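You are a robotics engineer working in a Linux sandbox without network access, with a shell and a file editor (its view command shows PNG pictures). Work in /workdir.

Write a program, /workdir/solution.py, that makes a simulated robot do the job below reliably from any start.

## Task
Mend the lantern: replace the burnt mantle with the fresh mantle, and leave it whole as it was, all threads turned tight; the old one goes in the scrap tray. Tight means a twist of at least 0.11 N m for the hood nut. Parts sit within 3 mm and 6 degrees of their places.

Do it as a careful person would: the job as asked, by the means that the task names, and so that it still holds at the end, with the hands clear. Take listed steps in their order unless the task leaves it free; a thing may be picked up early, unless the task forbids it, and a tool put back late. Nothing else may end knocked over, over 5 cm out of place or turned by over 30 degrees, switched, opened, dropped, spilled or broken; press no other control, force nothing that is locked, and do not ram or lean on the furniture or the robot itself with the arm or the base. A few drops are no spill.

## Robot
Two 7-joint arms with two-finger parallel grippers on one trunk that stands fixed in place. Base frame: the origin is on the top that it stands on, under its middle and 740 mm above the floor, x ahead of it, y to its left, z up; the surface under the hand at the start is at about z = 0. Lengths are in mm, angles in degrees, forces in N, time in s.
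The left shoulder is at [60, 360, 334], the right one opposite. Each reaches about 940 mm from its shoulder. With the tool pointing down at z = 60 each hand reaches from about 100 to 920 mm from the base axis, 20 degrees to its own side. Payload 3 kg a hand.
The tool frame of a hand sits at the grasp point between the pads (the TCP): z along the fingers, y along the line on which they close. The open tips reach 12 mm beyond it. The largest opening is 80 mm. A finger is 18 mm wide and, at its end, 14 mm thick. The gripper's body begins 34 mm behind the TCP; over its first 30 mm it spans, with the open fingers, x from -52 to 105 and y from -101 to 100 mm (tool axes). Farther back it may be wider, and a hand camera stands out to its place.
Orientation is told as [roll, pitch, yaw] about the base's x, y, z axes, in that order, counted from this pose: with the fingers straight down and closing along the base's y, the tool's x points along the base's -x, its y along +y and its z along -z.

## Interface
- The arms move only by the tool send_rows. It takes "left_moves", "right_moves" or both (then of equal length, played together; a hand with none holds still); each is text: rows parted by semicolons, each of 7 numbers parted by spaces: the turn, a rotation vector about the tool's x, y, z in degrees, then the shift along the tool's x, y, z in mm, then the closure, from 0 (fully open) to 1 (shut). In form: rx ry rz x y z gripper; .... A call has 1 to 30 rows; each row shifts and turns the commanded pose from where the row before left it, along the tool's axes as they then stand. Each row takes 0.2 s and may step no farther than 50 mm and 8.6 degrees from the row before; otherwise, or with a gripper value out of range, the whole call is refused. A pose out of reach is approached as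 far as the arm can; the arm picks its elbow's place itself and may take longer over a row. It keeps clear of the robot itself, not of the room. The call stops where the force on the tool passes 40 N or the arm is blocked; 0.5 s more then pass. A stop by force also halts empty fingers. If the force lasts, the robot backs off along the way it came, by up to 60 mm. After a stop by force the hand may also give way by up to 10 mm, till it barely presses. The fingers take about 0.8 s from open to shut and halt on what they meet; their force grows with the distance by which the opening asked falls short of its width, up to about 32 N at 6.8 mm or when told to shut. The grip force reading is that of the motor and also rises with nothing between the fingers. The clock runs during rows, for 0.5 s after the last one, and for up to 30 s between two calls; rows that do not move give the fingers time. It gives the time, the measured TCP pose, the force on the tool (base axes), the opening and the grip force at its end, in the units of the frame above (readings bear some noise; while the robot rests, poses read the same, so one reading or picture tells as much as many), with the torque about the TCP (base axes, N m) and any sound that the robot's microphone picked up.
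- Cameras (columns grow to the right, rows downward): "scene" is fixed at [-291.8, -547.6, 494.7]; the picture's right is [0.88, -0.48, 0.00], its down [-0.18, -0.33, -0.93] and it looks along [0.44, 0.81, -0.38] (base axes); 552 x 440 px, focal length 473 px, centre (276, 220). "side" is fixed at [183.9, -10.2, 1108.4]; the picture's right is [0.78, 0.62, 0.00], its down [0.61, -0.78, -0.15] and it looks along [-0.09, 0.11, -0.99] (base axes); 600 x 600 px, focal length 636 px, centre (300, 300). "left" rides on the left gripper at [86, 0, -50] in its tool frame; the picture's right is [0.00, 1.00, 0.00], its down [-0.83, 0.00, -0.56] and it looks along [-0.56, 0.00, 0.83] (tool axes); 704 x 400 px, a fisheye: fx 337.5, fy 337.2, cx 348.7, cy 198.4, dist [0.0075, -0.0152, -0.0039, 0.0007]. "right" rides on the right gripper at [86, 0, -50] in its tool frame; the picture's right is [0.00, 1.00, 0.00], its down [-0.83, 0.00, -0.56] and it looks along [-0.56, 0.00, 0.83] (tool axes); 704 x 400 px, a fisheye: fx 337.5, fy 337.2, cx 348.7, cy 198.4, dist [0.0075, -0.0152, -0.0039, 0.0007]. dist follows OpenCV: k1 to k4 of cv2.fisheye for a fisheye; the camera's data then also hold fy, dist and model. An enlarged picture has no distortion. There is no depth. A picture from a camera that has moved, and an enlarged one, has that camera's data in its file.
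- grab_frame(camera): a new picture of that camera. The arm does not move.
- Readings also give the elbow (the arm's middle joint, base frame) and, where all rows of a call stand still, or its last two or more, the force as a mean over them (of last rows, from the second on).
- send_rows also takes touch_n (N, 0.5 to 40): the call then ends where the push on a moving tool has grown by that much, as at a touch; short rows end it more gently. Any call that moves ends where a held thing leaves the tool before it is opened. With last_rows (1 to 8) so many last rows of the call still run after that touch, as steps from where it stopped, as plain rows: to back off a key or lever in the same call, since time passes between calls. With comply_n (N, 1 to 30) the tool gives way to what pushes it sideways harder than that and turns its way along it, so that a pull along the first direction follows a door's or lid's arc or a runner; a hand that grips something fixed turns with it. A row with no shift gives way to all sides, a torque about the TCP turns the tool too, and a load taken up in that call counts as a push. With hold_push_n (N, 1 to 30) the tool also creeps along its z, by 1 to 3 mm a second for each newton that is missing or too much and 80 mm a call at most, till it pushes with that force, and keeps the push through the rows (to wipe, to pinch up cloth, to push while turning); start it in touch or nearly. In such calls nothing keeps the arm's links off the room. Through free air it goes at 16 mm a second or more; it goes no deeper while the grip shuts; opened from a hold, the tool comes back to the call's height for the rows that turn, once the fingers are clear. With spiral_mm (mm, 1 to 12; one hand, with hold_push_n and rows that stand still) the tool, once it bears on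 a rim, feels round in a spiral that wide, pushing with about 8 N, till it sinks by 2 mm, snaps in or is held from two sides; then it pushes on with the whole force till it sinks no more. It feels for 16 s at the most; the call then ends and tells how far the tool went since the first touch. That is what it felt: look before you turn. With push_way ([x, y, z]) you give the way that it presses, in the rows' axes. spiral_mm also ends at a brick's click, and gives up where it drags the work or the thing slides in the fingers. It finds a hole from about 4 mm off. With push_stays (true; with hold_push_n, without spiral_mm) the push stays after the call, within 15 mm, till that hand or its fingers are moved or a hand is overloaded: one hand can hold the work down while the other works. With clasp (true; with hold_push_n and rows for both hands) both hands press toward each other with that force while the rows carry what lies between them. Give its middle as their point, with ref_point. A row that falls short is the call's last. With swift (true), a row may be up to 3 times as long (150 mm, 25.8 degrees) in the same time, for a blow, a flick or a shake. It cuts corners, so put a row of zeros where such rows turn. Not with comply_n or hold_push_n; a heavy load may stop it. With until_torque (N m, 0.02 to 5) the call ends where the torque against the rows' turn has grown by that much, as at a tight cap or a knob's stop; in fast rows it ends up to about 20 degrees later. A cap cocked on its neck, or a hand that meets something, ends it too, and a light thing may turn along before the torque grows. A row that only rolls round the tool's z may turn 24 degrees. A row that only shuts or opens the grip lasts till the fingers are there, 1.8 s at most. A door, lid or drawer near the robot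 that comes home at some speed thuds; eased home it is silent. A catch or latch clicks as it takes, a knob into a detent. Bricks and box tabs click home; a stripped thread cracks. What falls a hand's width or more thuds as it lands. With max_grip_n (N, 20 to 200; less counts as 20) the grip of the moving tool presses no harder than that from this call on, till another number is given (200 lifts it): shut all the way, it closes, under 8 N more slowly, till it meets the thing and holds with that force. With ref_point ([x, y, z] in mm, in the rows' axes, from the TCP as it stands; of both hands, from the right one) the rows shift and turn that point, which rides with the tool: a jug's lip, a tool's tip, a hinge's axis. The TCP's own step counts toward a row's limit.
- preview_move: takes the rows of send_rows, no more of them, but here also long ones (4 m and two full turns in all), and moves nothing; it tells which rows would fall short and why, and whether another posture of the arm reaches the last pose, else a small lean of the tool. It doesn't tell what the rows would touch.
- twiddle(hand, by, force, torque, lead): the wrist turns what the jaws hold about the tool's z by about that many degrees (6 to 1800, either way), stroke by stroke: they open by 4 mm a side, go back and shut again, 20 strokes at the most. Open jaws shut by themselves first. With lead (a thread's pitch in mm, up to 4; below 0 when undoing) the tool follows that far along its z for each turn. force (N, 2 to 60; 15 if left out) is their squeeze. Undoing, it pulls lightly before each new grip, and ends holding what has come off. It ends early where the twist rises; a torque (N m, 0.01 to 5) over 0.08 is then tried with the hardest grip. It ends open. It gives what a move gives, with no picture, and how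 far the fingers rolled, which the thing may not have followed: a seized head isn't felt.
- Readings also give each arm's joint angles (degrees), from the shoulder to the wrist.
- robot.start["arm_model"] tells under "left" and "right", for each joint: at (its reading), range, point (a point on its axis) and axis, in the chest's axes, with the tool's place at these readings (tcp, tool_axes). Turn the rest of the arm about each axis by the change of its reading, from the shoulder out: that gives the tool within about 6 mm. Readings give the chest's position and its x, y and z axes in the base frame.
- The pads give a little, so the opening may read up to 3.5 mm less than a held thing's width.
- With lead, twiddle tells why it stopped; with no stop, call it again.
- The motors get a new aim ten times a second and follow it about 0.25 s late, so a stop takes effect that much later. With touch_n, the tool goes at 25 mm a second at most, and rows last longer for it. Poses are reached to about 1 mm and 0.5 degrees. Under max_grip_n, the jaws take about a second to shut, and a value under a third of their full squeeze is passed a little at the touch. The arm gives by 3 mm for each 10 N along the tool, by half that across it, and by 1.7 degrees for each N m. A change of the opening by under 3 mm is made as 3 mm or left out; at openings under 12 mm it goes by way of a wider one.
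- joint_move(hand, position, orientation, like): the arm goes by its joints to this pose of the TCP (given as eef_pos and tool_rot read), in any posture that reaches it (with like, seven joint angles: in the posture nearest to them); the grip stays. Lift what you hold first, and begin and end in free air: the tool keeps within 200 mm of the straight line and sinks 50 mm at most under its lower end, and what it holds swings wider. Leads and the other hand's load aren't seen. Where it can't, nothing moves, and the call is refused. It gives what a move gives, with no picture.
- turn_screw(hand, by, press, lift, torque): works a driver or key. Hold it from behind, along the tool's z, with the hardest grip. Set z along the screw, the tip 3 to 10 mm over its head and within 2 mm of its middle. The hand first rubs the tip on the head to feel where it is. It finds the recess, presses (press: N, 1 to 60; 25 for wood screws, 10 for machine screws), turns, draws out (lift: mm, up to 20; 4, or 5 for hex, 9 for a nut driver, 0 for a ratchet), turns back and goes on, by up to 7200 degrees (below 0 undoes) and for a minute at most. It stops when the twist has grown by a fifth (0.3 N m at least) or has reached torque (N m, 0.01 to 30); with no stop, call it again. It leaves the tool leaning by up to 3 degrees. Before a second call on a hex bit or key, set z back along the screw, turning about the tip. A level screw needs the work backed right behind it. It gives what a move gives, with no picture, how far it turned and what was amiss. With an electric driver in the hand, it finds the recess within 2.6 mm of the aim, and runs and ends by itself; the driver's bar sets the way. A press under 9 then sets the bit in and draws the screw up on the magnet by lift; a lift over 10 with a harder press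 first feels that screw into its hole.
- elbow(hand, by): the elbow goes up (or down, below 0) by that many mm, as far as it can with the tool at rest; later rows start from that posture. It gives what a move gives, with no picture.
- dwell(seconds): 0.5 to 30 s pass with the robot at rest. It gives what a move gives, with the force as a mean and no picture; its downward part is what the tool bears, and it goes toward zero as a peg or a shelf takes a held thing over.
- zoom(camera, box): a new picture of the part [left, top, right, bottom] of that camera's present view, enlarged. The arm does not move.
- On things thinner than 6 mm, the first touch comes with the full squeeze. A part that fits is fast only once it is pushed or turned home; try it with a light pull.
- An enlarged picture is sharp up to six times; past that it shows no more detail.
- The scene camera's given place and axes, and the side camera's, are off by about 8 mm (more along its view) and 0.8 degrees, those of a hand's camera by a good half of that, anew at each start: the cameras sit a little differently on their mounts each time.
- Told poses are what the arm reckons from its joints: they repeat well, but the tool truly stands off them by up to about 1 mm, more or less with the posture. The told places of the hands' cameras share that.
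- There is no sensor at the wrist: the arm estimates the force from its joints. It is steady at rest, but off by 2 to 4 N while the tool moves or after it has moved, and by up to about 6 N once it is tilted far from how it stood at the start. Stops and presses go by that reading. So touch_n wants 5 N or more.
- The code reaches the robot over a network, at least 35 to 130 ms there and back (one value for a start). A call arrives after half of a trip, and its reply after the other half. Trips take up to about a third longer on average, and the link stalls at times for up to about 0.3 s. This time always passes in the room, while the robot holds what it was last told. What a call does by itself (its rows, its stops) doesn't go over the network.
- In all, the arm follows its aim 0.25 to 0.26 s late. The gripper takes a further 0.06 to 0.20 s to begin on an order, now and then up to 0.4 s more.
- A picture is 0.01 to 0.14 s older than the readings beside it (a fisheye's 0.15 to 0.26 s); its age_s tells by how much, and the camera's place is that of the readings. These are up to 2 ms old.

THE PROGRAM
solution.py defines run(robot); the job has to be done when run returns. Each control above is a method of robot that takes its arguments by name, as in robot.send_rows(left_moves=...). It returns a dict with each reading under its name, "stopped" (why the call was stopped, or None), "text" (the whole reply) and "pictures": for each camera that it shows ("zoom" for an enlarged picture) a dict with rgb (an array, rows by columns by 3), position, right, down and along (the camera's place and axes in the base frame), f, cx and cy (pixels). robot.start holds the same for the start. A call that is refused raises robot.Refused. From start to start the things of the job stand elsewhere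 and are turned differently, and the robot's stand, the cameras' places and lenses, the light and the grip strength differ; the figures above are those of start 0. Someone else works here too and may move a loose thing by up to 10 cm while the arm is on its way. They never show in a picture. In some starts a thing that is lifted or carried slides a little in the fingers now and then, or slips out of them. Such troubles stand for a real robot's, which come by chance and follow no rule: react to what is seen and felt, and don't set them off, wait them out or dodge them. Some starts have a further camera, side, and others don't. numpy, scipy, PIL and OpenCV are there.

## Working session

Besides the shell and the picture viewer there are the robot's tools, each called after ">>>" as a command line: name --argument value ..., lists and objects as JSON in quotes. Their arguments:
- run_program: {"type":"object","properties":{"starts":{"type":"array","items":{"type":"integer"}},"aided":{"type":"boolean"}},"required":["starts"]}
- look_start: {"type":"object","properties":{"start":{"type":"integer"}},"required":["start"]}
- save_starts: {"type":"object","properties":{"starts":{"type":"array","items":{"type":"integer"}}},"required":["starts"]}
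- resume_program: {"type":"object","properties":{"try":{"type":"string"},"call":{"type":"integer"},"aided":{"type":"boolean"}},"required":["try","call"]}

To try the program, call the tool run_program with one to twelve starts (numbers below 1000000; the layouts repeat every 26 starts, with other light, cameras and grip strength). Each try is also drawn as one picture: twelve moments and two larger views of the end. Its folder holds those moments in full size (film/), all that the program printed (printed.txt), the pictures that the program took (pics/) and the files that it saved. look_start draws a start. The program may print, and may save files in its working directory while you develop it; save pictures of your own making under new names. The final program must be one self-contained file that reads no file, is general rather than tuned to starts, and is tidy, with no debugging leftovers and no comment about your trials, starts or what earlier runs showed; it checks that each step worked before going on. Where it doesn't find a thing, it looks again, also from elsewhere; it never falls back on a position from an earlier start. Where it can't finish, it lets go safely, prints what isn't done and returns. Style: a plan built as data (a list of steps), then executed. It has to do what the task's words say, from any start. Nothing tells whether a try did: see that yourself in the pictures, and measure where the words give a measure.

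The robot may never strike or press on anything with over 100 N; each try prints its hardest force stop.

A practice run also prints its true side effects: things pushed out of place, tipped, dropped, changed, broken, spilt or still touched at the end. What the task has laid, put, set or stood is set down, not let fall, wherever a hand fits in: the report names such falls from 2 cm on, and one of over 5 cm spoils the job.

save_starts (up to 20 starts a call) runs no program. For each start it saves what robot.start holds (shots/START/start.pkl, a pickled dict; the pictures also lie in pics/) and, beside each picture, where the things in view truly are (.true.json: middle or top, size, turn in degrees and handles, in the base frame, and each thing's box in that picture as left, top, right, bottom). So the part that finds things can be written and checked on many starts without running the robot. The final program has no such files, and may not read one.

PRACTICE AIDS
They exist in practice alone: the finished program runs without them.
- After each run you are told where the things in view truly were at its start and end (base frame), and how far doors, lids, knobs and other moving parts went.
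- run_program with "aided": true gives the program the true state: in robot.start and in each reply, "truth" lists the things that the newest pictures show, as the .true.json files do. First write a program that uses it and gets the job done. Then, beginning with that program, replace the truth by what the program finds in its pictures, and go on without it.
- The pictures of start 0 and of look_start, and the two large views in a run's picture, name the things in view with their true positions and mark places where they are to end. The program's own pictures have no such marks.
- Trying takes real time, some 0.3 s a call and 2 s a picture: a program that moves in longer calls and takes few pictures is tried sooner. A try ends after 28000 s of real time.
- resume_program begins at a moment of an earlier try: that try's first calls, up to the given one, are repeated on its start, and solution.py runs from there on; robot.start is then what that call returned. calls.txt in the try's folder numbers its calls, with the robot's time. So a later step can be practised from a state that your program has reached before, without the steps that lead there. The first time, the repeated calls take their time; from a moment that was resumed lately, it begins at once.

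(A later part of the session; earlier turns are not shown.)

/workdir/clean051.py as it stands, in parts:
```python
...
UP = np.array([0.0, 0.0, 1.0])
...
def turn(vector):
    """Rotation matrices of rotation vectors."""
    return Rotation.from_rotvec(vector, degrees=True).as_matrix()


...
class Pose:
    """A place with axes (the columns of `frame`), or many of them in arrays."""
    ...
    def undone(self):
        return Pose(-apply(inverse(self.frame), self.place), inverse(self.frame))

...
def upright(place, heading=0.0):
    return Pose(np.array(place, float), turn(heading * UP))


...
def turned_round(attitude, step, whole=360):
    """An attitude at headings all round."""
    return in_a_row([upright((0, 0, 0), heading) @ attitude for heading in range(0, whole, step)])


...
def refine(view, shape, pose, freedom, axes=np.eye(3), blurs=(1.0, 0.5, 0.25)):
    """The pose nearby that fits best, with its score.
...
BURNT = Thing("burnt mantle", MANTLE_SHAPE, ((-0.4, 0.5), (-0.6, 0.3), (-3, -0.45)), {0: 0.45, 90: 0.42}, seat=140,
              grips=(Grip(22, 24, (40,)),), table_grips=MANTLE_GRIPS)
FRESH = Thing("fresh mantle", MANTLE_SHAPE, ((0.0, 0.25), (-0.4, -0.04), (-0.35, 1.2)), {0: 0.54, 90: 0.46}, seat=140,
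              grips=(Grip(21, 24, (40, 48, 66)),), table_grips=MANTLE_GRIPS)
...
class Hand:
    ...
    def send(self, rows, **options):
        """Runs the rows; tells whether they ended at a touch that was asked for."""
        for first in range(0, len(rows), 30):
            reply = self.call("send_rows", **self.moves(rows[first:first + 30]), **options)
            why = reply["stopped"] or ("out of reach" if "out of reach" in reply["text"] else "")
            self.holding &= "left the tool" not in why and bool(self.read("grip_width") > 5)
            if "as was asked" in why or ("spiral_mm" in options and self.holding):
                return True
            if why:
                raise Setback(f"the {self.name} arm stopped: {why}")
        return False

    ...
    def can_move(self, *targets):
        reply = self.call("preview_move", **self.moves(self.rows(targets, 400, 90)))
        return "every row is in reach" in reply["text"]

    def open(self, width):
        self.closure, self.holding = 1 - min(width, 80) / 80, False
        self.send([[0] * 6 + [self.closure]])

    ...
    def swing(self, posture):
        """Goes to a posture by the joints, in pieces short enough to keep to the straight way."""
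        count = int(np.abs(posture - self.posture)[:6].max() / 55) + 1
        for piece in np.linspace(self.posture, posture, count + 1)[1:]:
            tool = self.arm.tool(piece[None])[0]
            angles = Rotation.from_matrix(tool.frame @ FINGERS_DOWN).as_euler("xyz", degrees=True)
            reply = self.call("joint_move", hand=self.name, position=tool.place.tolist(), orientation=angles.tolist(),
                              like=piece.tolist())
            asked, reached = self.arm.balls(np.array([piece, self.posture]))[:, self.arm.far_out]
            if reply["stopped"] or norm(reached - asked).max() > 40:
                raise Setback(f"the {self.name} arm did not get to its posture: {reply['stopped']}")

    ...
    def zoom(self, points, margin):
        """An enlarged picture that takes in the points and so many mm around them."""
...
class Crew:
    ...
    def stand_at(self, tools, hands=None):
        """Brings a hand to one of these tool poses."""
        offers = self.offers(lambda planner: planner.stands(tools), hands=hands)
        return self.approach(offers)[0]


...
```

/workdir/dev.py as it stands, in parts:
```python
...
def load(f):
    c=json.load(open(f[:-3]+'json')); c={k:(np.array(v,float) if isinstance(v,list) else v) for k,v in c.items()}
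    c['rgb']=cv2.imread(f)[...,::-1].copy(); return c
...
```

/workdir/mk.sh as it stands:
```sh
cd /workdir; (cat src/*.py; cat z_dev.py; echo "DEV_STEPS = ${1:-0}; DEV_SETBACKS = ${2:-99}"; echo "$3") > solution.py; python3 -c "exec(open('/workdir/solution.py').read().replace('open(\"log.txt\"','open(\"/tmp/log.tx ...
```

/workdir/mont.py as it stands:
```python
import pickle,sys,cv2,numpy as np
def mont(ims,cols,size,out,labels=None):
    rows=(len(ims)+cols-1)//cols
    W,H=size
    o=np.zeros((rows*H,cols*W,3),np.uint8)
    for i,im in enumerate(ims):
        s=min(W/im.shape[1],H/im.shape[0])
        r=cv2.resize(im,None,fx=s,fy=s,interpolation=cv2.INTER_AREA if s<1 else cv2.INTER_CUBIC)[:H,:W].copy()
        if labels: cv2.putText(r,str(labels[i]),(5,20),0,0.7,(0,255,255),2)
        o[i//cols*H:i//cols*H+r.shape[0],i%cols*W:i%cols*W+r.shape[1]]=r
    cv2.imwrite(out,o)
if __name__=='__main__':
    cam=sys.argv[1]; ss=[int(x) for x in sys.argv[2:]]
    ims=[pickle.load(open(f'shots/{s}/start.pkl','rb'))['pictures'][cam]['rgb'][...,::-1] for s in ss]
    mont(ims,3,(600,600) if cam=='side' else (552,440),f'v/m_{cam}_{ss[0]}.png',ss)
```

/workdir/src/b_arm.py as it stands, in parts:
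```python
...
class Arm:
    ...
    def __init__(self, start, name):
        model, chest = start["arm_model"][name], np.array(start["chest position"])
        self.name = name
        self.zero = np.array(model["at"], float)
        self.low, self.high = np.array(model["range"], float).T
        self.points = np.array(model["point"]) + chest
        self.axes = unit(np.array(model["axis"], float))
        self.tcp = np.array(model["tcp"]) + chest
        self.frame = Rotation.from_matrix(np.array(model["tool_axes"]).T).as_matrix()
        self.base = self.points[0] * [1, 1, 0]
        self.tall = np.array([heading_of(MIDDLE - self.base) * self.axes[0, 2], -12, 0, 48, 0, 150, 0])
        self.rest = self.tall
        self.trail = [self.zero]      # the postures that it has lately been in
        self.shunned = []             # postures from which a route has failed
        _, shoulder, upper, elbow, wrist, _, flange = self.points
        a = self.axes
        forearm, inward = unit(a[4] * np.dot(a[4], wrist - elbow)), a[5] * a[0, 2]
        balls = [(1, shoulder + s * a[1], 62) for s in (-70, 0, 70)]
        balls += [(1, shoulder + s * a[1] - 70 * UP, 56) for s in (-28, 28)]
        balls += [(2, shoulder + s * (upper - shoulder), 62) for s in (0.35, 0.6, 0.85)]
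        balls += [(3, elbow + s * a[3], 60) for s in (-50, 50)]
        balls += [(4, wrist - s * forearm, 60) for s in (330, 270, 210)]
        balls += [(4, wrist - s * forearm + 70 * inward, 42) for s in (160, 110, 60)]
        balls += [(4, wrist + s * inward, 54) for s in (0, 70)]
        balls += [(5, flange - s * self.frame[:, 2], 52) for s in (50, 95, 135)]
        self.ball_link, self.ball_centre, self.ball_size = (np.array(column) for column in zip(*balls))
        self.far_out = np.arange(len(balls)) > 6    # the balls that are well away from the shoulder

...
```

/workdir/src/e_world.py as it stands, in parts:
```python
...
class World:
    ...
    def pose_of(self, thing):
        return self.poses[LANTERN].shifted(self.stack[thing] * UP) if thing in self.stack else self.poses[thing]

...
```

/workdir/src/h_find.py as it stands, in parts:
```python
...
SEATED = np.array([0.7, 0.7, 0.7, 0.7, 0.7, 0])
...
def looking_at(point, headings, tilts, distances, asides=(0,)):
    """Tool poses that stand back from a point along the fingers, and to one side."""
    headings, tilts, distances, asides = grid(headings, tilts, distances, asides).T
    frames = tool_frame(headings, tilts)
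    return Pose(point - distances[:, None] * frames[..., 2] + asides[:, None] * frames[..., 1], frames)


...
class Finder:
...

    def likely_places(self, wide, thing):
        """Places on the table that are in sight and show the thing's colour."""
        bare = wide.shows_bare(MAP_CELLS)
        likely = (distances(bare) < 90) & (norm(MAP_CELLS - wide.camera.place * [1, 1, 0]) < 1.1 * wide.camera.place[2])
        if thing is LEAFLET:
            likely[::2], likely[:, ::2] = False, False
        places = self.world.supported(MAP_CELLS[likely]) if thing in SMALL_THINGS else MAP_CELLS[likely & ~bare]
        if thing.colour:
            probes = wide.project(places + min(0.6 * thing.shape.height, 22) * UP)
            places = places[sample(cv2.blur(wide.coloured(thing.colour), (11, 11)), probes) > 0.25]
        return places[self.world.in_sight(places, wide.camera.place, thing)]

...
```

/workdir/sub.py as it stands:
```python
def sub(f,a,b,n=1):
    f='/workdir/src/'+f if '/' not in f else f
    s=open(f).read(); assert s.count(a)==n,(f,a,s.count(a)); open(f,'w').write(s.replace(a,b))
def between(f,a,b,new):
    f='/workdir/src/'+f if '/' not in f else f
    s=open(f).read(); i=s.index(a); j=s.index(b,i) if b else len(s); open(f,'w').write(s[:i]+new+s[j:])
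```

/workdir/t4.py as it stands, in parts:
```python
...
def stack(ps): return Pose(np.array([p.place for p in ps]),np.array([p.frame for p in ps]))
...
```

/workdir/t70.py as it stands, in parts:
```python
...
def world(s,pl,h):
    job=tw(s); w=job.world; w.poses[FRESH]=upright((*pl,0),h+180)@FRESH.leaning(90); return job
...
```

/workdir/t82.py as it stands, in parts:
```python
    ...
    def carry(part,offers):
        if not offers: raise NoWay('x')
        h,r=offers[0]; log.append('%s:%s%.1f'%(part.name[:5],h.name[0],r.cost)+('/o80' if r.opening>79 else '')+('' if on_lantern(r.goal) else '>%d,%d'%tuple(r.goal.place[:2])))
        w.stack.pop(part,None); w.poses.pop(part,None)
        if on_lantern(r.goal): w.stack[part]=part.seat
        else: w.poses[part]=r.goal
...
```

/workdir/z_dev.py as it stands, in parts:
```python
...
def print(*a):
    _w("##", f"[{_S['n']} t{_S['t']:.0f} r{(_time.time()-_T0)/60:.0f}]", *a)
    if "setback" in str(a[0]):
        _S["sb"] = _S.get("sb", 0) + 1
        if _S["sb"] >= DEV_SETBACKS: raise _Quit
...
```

View /workdir/v/a.png

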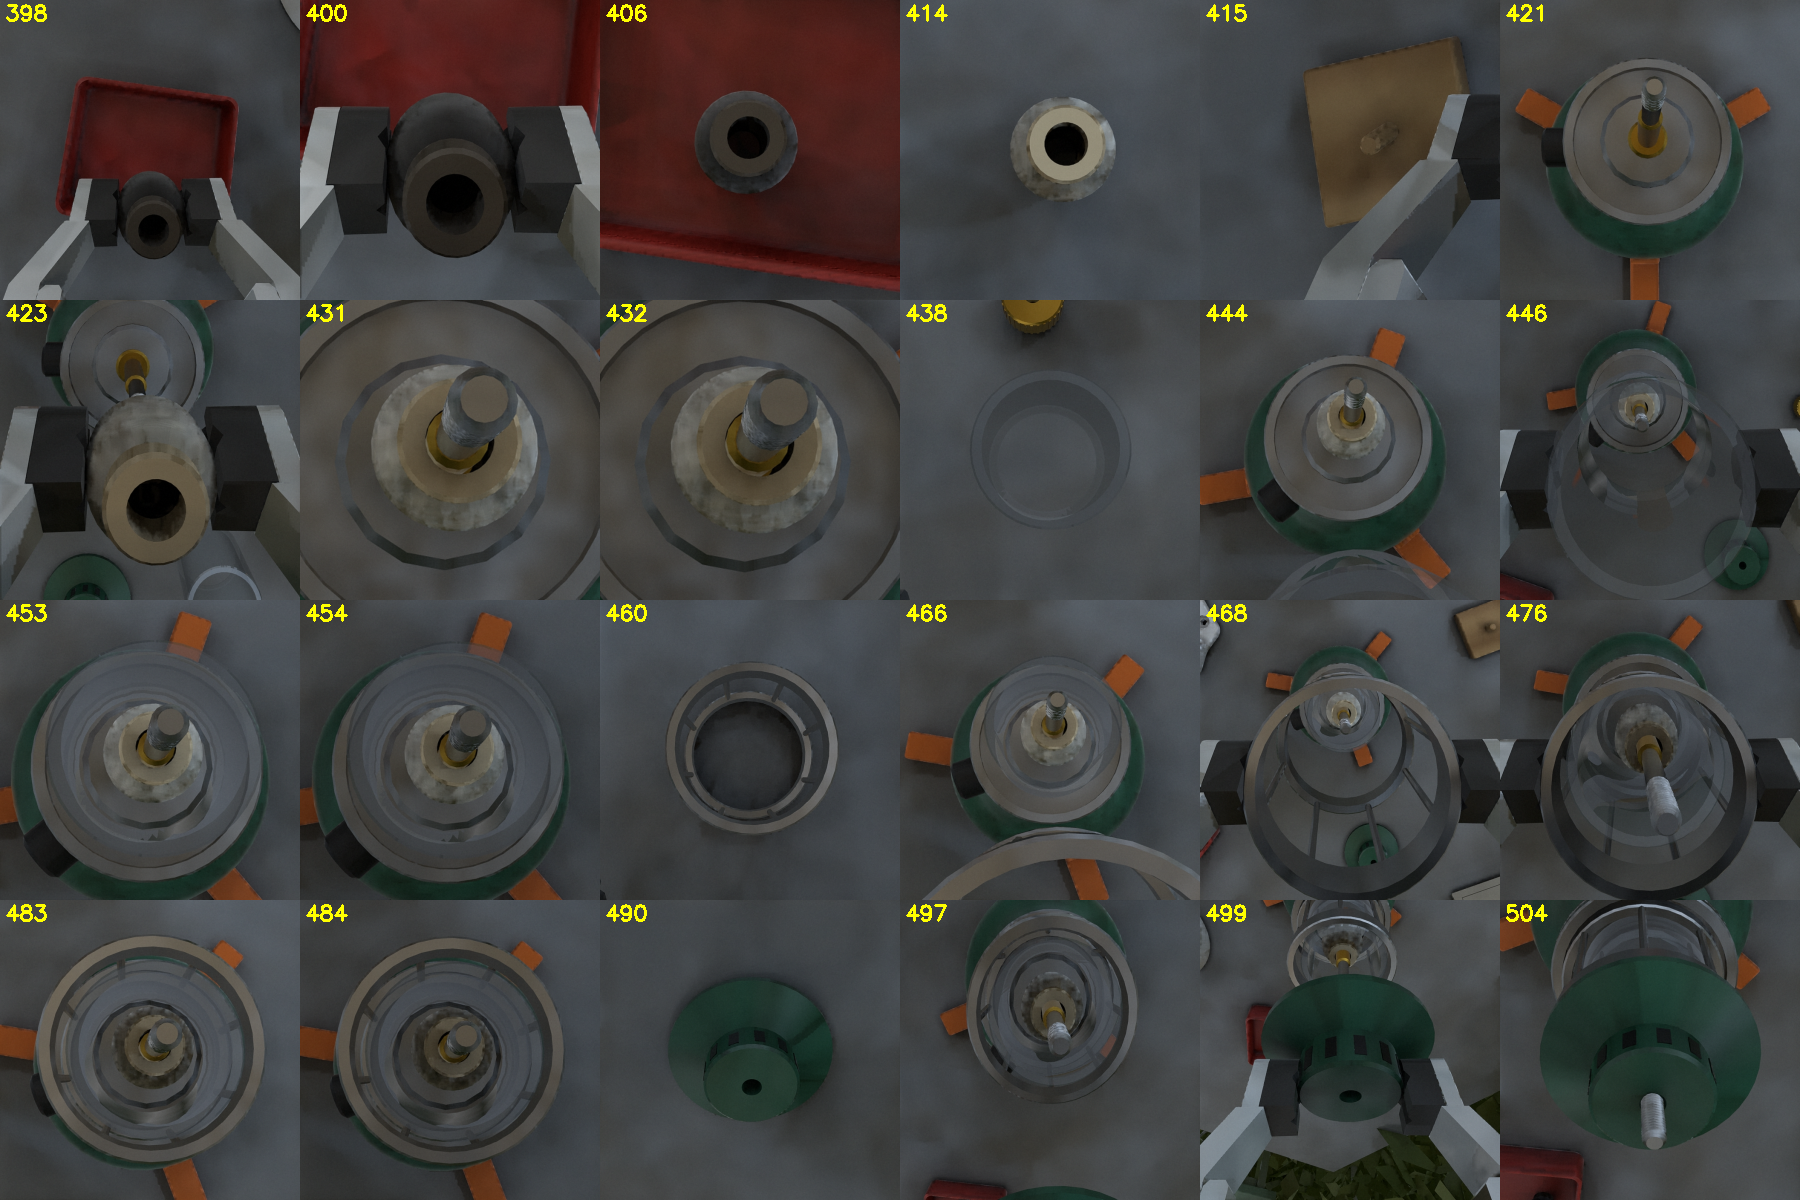

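```bash
cd /workdir && python3 - <<'EOF'
import glob,cv2
from mont import mont
fs=sorted(glob.glob('runs/051_start2636/pics/*_zoom.png'),key=lambda f:int(f.split('/')[-1].split('_')[0]))
fs=[f for f in fs if f.split('/')[-1][:3] in('497','504','525','533','587','640','737','738')]
mont([cv2.imread(f) for f in fs],4,(450,450),'v/a.png',[f.split('/')[-1][:3] for f in fs])
EOF
ls runs/051_start2636/film; tail -100 runs/051_start2636/calls.txt | awk '{printf "%s:%s:%s ", $1,$2,$4}' | sed 's/send_rows/S/g; s/joint_move/J/g; s/preview_move/P/g'
```

```text
00_0s.png
01_46s.png
02_82s.png
03_122s.png
04_173s.png
05_241s.png
06_332s.png
07_461s.png
08_643s.png
09_759s.png
10_886s.png
11_1025s.png
589:924.5:S 590:925.5:S 591:926.3:S 592:927.3:S 593:928.1:S 594:928.9:S 595:929.8:S 596:930.6:S 597:931.4:S 598:932.2:S 599:934.2:S 600:935.0:S 601:936.3:S 602:937.2:S 603:938.4:S 604:939.2:S 605:940.0:S 606:940.8:S 607:941.6:S 608:942.4:S 609:943.2:S 610:944.0:S 611:944.8:S 612:946.3:S 613:947.1:S 614:948.3:S 615:949.1:S 616:950.1:S 617:950.9:S 618:951.7:S 619:952.5:S 620:953.3:S 621:954.1:S 622:955.1:S 623:955.9:S 624:956.7:S 625:958.5:S 626:959.3:S 627:960.5:S 628:961.3:S 629:962.4:S 630:963.2:S 631:964.0:S 632:964.8:S 633:965.6:S 634:966.4:S 635:967.2:S 636:968.0:S 637:968.9:S 638:970.7:S 639:971.5:S 640:972.7:S 641:973.5:S 642:974.7:S 643:975.6:S 644:976.5:S 645:977.3:S 646:978.1:S 647:978.9:S 648:979.7:S 649:980.5:S 650:981.3:S 651:982.7:S 652:983.5:S 653:984.7:S 654:985.5:S 655:986.8:S 656:987.6:S 657:988.4:S 658:989.2:S 659:990.0:S 660:990.8:S 661:991.6:S 662:992.4:S 663:993.2:S 664:994.7:S 665:995.5:S 666:996.8:S 667:997.7:S 668:998.9:S 669:999.7:S 670:1000.7:S 671:1001.6:S 672:1002.5:S 673:1003.3:S 674:1004.1:S 675:1005.0:S 676:1006.1:S 677:1007.5:S 678:1008.3:S 679:1009.9:S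 680:1011.6:S 681:1011.7:zoom 682:1012.3:zoom 683:1015.4:J 684:1017.3:J 685:1019.5:J 686:1021.5:J 687:1023.7:J 688:1024.6:J 
```

View /workdir/v/a.png

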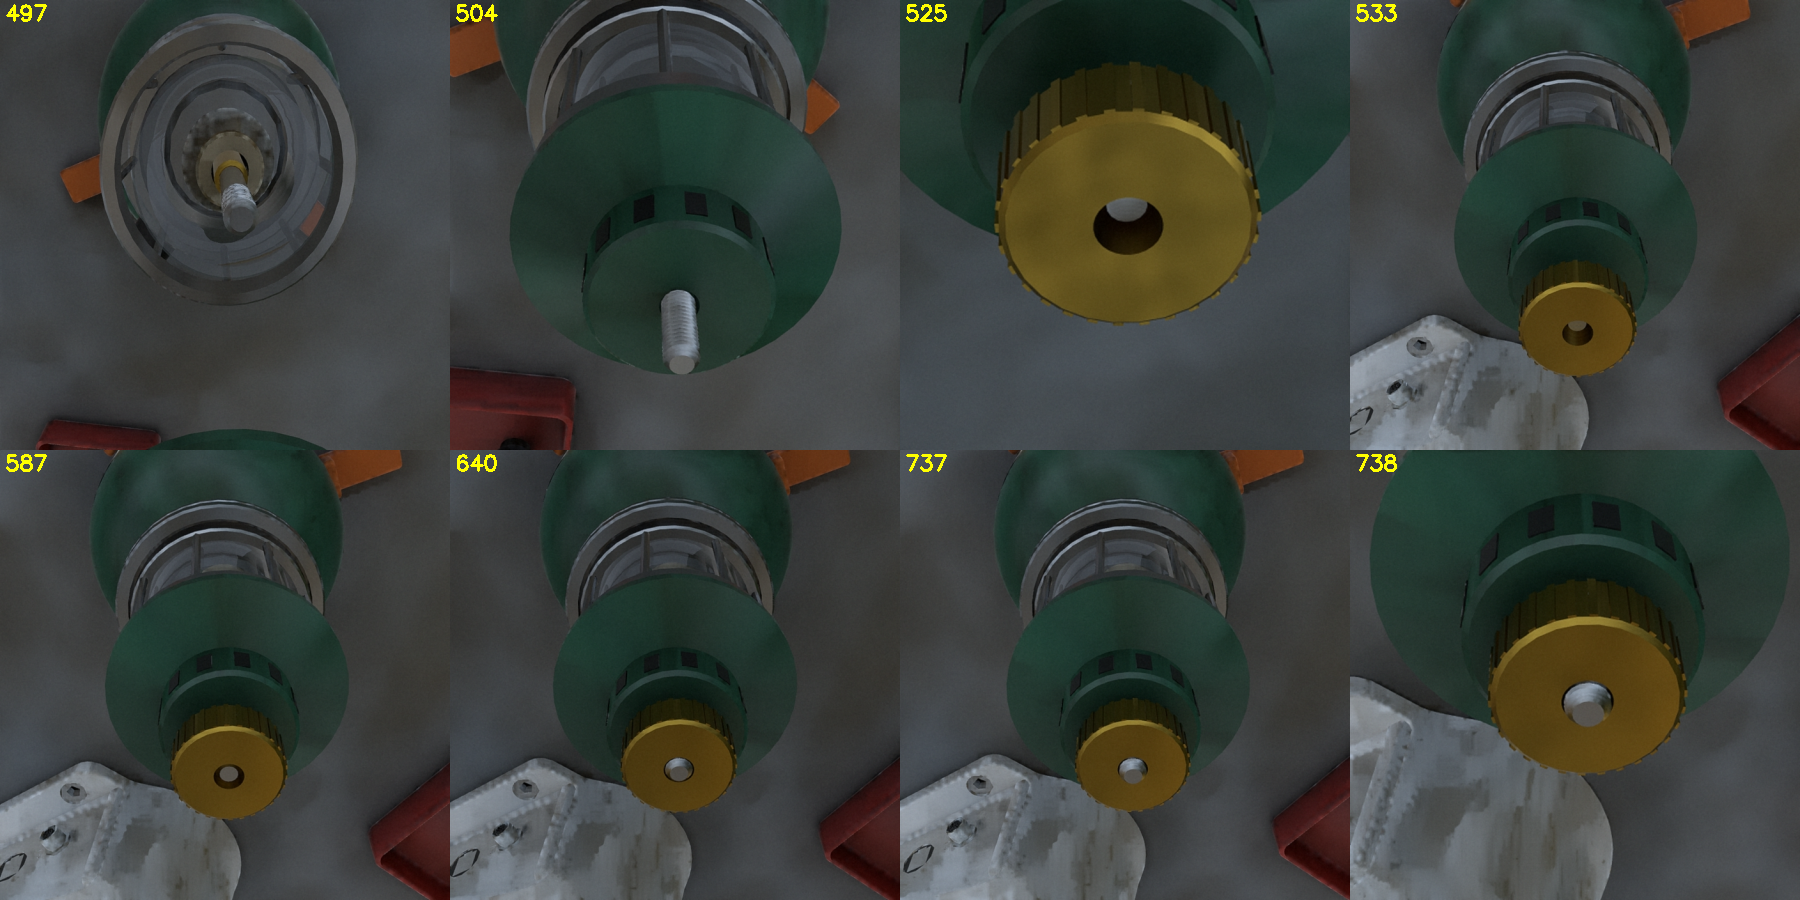

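View /workdir/runs/051_start2636/film.png

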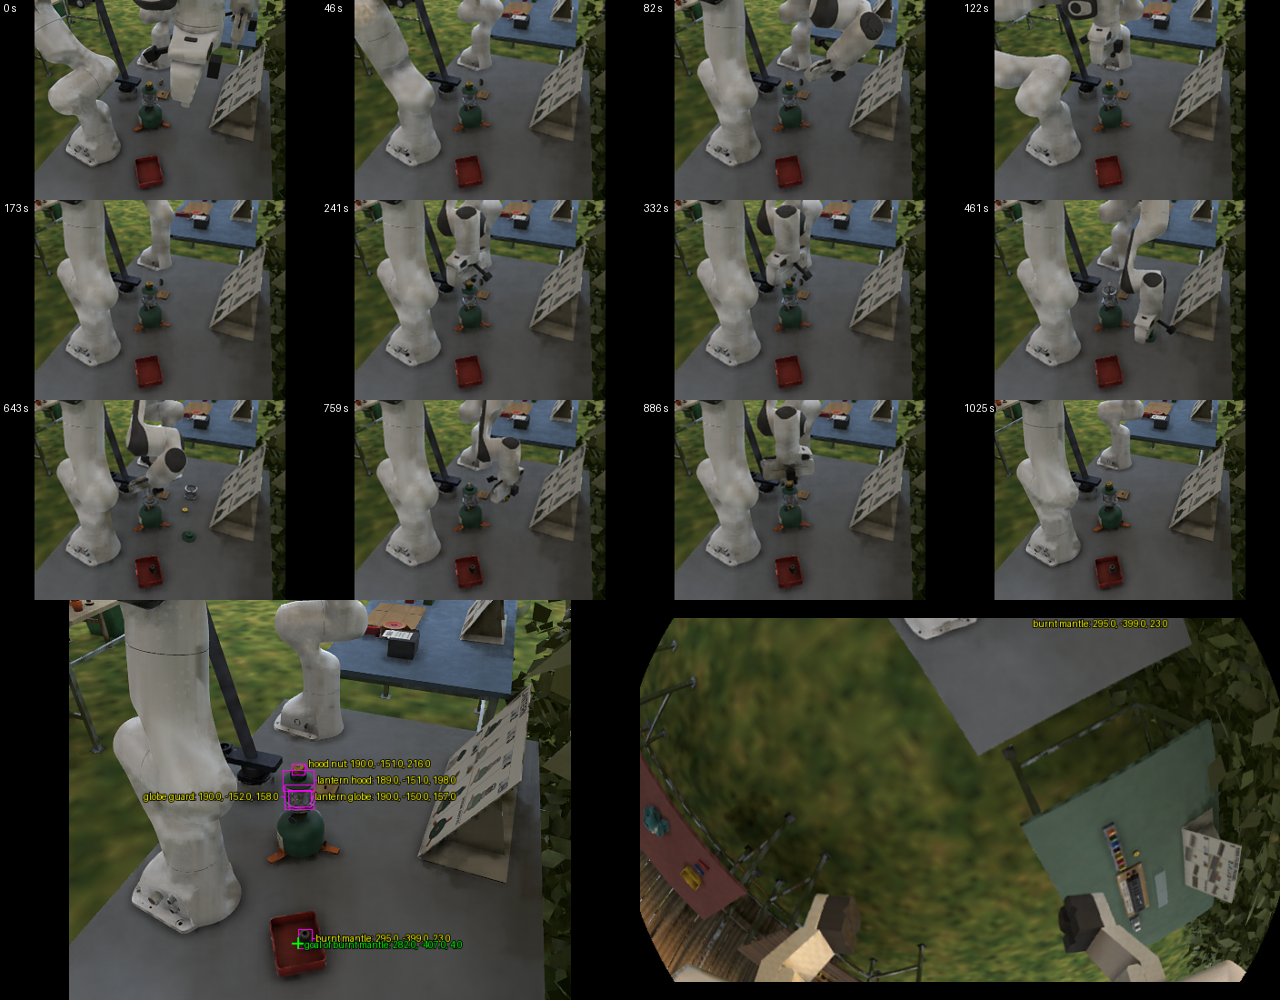

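```bash
cd /workdir && cat > solution.py <<'EOF'
import numpy as np
def run(robot):
    def tr(r,l):
        t=r.get("truth"); t=t if isinstance(t,list) else (t or {}).get("things",[])
        for x in t:
            if "fresh" in x["name"]: print(l,x)
    tr(robot.start,"start")
    for c in ("scene","side"):
        try: r=robot.grab_frame(camera=c)
        except Exception as e: print(e); continue
        tr(r,c); p=r["pictures"][c]; d=np.array([190,-150,165.])-p["position"]; z=d@np.array(p["along"])
        u,v=p["f"]*(d@np.array(p["right"]))/z+p["cx"],p["f"]*(d@np.array(p["down"]))/z+p["cy"]
        r=robot.zoom(camera=c,box=[int(u-45),int(v-45),int(u+45),int(v+45)]); tr(r,"zoom")
EOF
```

```text
(no output)
```

>>> resume_program --try "051_start2636" --call 688 --aided true

```text
start 2636: the program ran to its end; ended at 1025 s after 4 calls; force stops 0; side effects: none; picture: runs/052_start2636/film.png
truly, at the start (base frame, mm): fresh mantle middle [139.0, 139.0, 19.0], turned 123.0 degrees; lantern globe middle [190.0, -150.0, 157.0], turned -90.0 degrees; globe guard middle [190.0, -150.0, 158.0], turned -90.0 degrees; lantern hood middle [190.0, -150.0, 198.0], turned -90.0 degrees; hood nut middle [190.0, -150.0, 216.0], turned -90.0 degrees; burnt mantle middle [190.0, -150.0, 159.0], turned -90.0 degrees; scrap tray inside top [282.0, -407.0, 4.0], turned -58.0 degrees; leaflet middle [559.0, 97.0, 133.0], turned -93.0 degrees
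truly, at the end (base frame, mm): fresh mantle middle [192.0, -145.0, 161.0], turned 143.0 degrees; lantern globe middle [190.0, -150.0, 157.0], turned -93.0 degrees; globe guard middle [190.0, -152.0, 158.0], turned -94.0 degrees; lantern hood middle [189.0, -151.0, 198.0], turned -90.0 degrees; hood nut middle [190.0, -151.0, 216.0], turned -65.0 degrees; burnt mantle middle [295.0, -399.0, 23.0], turned -60.0 degrees; scrap tray inside top [282.0, -407.0, 4.0], turned -58.0 degrees
start {'name': 'fresh mantle', 'centre': [192.0, -145.0, 161.0], 'size': [25.0, 24.0, 38.0], 'yaw': 143.0, 'tilt': 23, 'foot_top_z': [137.0, 184.0]}
scene {'name': 'fresh mantle', 'centre': [192.0, -145.0, 161.0], 'size': [25.0, 24.0, 38.0], 'yaw': 143.0, 'tilt': 23, 'foot_top_z': [137.0, 184.0]}
zoom {'name': 'fresh mantle', 'centre': [192.0, -145.0, 161.0], 'size': [25.0, 24.0, 38.0], 'yaw': 143.0, 'tilt': 23, 'foot_top_z': [137.0, 184.0]}
side {'name': 'fresh mantle', 'centre': [192.0, -145.0, 161.0], 'size': [25.0, 24.0, 38.0], 'yaw': 143.0, 'tilt': 23, 'foot_top_z': [137.0, 184.0]}
zoom {'name': 'fresh mantle', 'centre': [192.0, -145.0, 161.0], 'size': [25.0, 24.0, 38.0], 'yaw': 143.0, 'tilt': 23, 'foot_top_z': [137.0, 184.0]}
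```

```bash
cd /workdir && cp clean051.py solution.py; python3 - <<'EOF'
import glob,cv2
from mont import mont
fs=sorted(glob.glob('runs/052_start2636/pics/*_zoom.png'))
mont([cv2.convertScaleAbs(cv2.imread(f),alpha=1.7) for f in fs],2,(700,700),'v/a.png',[f.split('/')[-1][:3] for f in fs])
EOF
```

```text
(no output)
```

View /workdir/v/a.png

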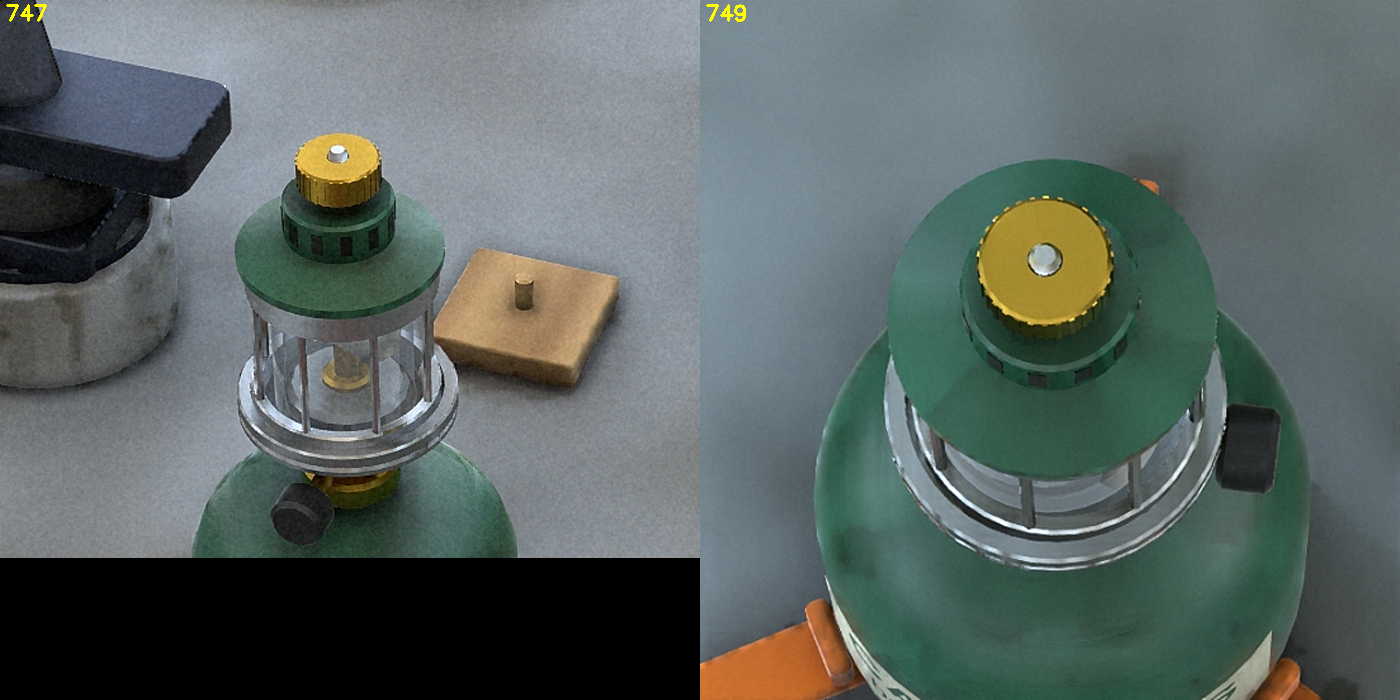

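```bash
cd /workdir && python3 - <<'EOF'
import glob,cv2,json,numpy as np
from mont import mont
ims=[];ls=[]
for n in ('504','511','518','520','533','587','640','737'):
    f=f'runs/051_start2636/pics/{n}_zoom.png'; im=cv2.imread(f); j=json.load(open(f.replace('png','json')))
    d=np.array([190,-150,145.])-j['position']; z=d@j['along']; u,v=j['f']*(d@j['right'])/z+j['cx'],j['f']*(d@j['down'])/z+j['cy']; r=j['f']*34/z
    if n in('511','520'): continue
    c=cv2.getRectSubPix(im,(int(2*r),int(2*r)),(float(u),float(v))); ims.append(cv2.convertScaleAbs(c,alpha=2.0)); ls.append(n)
mont(ims,3,(560,560),'v/a.png',ls)
EOF
grep -n "zoom" runs/051_start2636/calls.txt | tail -22 | awk '{printf "%s:%s ", $1,$2}'
```

```text
420:420:673.6 427:427:692.2 434:434:703.1 435:435:703.6 441:441:715.0 447:447:726.9 449:449:729.2 454:454:738.6 455:455:739.2 461:461:750.1 467:467:761.9 469:469:763.8 474:474:771.7 475:475:772.4 482:482:780.3 483:483:780.9 534:534:852.1 535:535:852.7 586:586:920.7 587:587:921.3 681:681:1011.7 682:682:1012.3 
```

View /workdir/v/a.png

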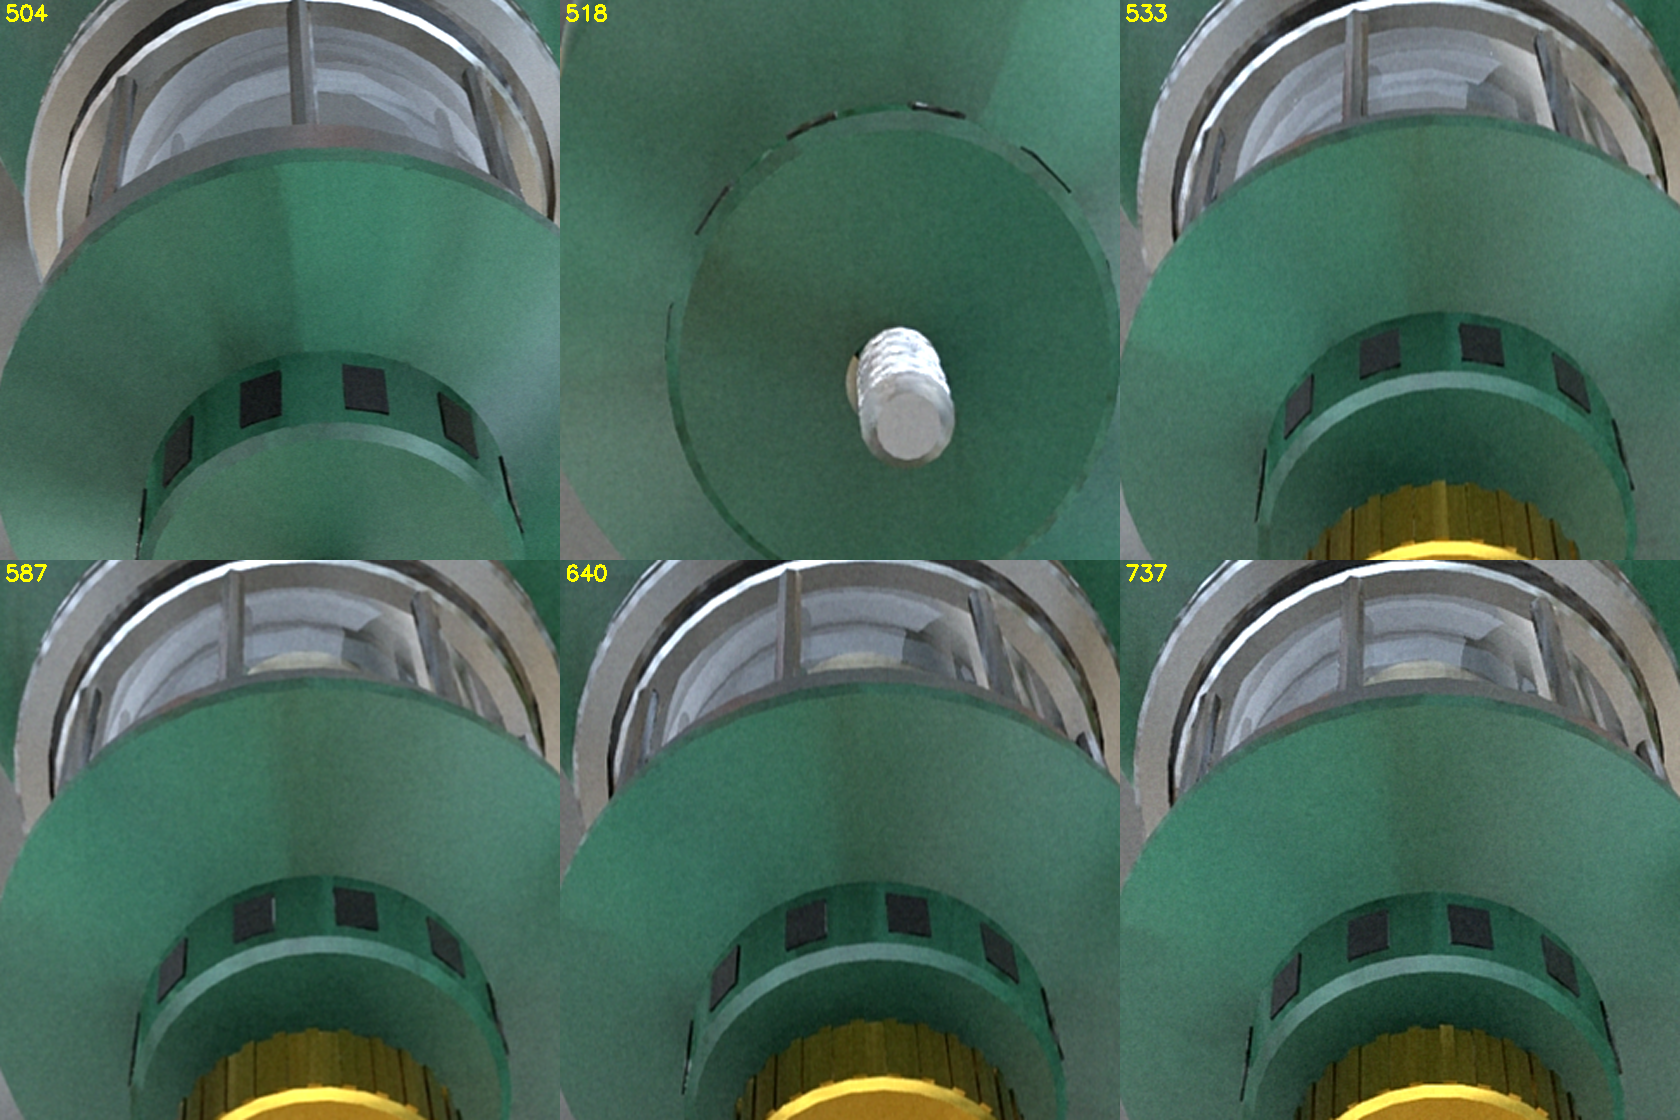

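```bash
cd /workdir && rm -rf src_bak051 && cp -r src src_bak051 && cat > e.py <<'EOF'
from sub import *
sub('h_find.py','''    def likely_places(self, wide, thing):
''','''    def mantle_leans(self):
        """Looks through the globe whether the fresh mantle fits much better with its foot off its seat than upright."""
        seat, pivot = self.world.pose_of(FRESH), upright(34 * UP)
        hand = self.crew.stand_at(looking_at(seat.place + 120 * UP, range(0, 360, 20), (-8, -15), [0]) @ upright((115, 0, 0)))
        view = hand.zoom(seat.carry(FRESH.rims), 20)
        leans = Pose(np.zeros(3), turn([0, 23, 0])) @ pivot.undone()
        square, *askew = (refine(view, FRESH.shape, pose, 2 * SEATED)[1] for pose in [seat, *seat @ pivot @ turned_round(leans, 30)])
        return max(askew) > 1.3 * square

    def likely_places(self, wide, thing):
''')
EOF
python3 e.py; python3 - <<'EOF'
import pickle
s=pickle.load(open('/workdir/shots/10/start.pkl','rb'))
import numpy as np
def plain(x):
    return {k:plain(v) for k,v in x.items()} if isinstance(x,dict) else np.asarray(x).tolist() if not isinstance(x,str) else x
open('/workdir/z_res.py','w').write('_MODEL = '+repr(plain(s['arm_model']))+'''
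_run3 = run
def run(robot):
    st = dict(robot.start); st["arm_model"] = _MODEL
    st["pictures"] = {c: robot.grab_frame(camera=c)["pictures"][c] for c in ("left", "right")}
    class R:
        start = st
        def __getattr__(self, n): return getattr(robot, n)
    _run3(R())
def _mended(job):
    job.world.stack = {(FRESH if p is BURNT else p): h for p, h in job.world.stack.items()}
    job.world.poses.pop(FRESH, None)
def _views(job):
    w = job.world; seat = w.pose_of(FRESH)
    for h in range(0, 360, 45):
        with suppress(Setback):
            hand = job.crew.stand_at(looking_at(seat.place + 120 * UP, [h], (-8, -15), [0]) @ upright((115, 0, 0)))
            view = hand.zoom(seat.carry(FRESH.rims), 20)
            _S.setdefault("side", []).append(dict(h=h, picture=view.picture, camera=(view.camera.place, view.camera.frame), seat=seat.place))
    _pickle.dump(_S["side"], open("side.pkl", "wb"))
''')
EOF
./mk.sh 0 6 "$(cat z_res.py; echo 'PLAN[4:] = [("m", _mended), ("views", _views)]')"
```

```text
ok
```

>>> resume_program --try "051_start2636" --call 688 --aided true

```text
start 2636: the program ran to its end; ended at 1229 s after 110 calls; force stops 0; side effects: none; picture: runs/053_start2636/film.png
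truly, at the start (base frame, mm): fresh mantle middle [139.0, 139.0, 19.0], turned 123.0 degrees; lantern globe middle [190.0, -150.0, 157.0], turned -90.0 degrees; globe guard middle [190.0, -150.0, 158.0], turned -90.0 degrees; lantern hood middle [190.0, -150.0, 198.0], turned -90.0 degrees; hood nut middle [190.0, -150.0, 216.0], turned -90.0 degrees; burnt mantle middle [190.0, -150.0, 159.0], turned -90.0 degrees; scrap tray inside top [282.0, -407.0, 4.0], turned -58.0 degrees; leaflet middle [559.0, 97.0, 133.0], turned -93.0 degrees
truly, at the end (base frame, mm): fresh mantle middle [192.0, -145.0, 161.0], turned 143.0 degrees; lantern globe middle [190.0, -150.0, 157.0], turned -93.0 degrees; globe guard middle [190.0, -152.0, 158.0], turned -94.0 degrees; lantern hood middle [189.0, -151.0, 198.0], turned -90.0 degrees; hood nut middle [190.0, -151.0, 216.0], turned -65.0 degrees; burnt mantle middle [295.0, -399.0, 23.0], turned -60.0 degrees; scrap tray inside top [282.0, -407.0, 4.0], turned -58.0 degrees; lantern base middle [209.0, -151.0, 113.0], turned -90.0 degrees; scrap tray middle [282.0, -407.0, 15.0], turned -58.0 degrees; mantle block middle [180.0, 50.0, 13.0], turned -90.0 degrees
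setbacks 0 ## [108 t1229 r3] the lantern is mended
```

```bash
cd /workdir && ls && wc -l src/*.py && diff -r src src_bak051; ls runs | tail -20
```

```text
chk.py
clean042.py
clean047.py
clean051.py
dev.py
e.py
ex1.py
fit.py
lay.py
lg.sh
lib0.py
log.sh
mk.sh
mont.py
off.py
p.sh
pics
runs
sb.sh
sb2.sh
shots
show.py
solution.py
src
src_bak034
src_bak036
src_bak039
src_bak042
src_bak047
src_bak051
start0
sub.py
summ.py
t1.py
t10.py
t11.py
t12.py
t13.py
t14.py
t15.py
t16.py
t17.py
t18.py
t19.py
t2.py
t20.py
t21.py
t22.py
t23.py
t24.py
t25.py
t26.py
t27.py
t28.py
t29.py
t3.py
t30.py
t31.py
t32.py
t33.py
t34.py
t35.py
t36.py
t37.py
t38.py
t39.py
t4.py
t40.py
t41.py
t42.py
t43.py
t44.py
t45.py
t46.py
t47.py
t48.py
t49.py
t5.py
t50.py
t51.py
t52.py
t53.py
t54.py
t55.py
t56.py
t57.py
t58.py
t59.py
t6.py
t60.py
t61.py
t62.py
t63.py
t64.py
t65.py
t66.py
t67.py
t68.py
t69.py
t7.py
t70.py
t71.py
t72.py
t73.py
t74.py
t8.py
t80.py
t81.py
t82.py
t9.py
tq.py
tq2.py
tq3.py
tq4.py
tq5.py
v
why.py
z_dev.py
z_res.py
zp.py
   148 src/a_base.py
   128 src/b_arm.py
   200 src/c_see.py
   127 src/d_things.py
   192 src/e_world.py
   221 src/f_route.py
   212 src/g_hand.py
   280 src/h_find.py
   508 src/i_job.py
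  2016 total
diff -r src/h_find.py src_bak051/h_find.py
114,122d113
<     def mantle_leans(self):
<         """Looks through the globe whether the fresh mantle fits much better with its foot off its seat than upright."""
<         seat, pivot = self.world.pose_of(FRESH), upright(34 * UP)
<         hand = self.crew.stand_at(looking_at(seat.place + 120 * UP, range(0, 360, 20), (-8, -15), [0]) @ upright((115, 0, 0)))
<         view = hand.zoom(seat.carry(FRESH.rims), 20)
<         leans = Pose(np.zeros(3), turn([0, 23, 0])) @ pivot.undone()
<         square, *askew = (refine(view, FRESH.shape, pose, 2 * SEATED)[1] for pose in [seat, *seat @ pivot @ turned_round(leans, 30)])
<         return max(askew) > 1.3 * square
< 
050_start2612
050_start2617
050_start2619
050_start2638
050_start2642
050_start2643
051_start2626
051_start2627
051_start2628
051_start2629
051_start2630
051_start2631
051_start2632
051_start2633
051_start2634
051_start2635
051_start2636
051_start2637
052_start2636
053_start2636
```

```bash
cd /workdir && cp clean051.py solution.py && python3 chk.py 051 2626:176,-145 2628:182,-43 2637:200,-232; cat chk.py
```

```text
# chk.py RUN start:x,y ... : last close-up of the tray and last two pictures, per start
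import sys,glob,json,numpy as np,cv2
from mont import mont
run=sys.argv[1]; ims=[];labels=[]
for a in sys.argv[2:]:
    s,xy=a.split(':'); p=np.array([*map(float,xy.split(',')),15])
    fs=sorted(glob.glob(f'runs/{run}_start{s}/pics/*_zoom.json'),key=lambda f:int(f.split('/')[-1].split('_')[0]))
    def hit(f):
        j=json.load(open(f)); d=p-np.array(j['position']); z=d@j['along']
        im=cv2.imread(f.replace('.json','.png')); h,w=im.shape[:2]
        u,v=j['f']*(d@j['right'])/z+j['cx'],j['f']*(d@j['down'])/z+j['cy']
        return z>0 and z<230 and 0<u<w and 0<v<h
    t=next(f for f in fs[::-1] if hit(f))
    for f in (t,fs[-2]): ims.append(cv2.imread(f.replace('.json','.png'))); labels.append(s)
mont(ims,6,(260,260),f'v/chk{run}.png',labels)
```

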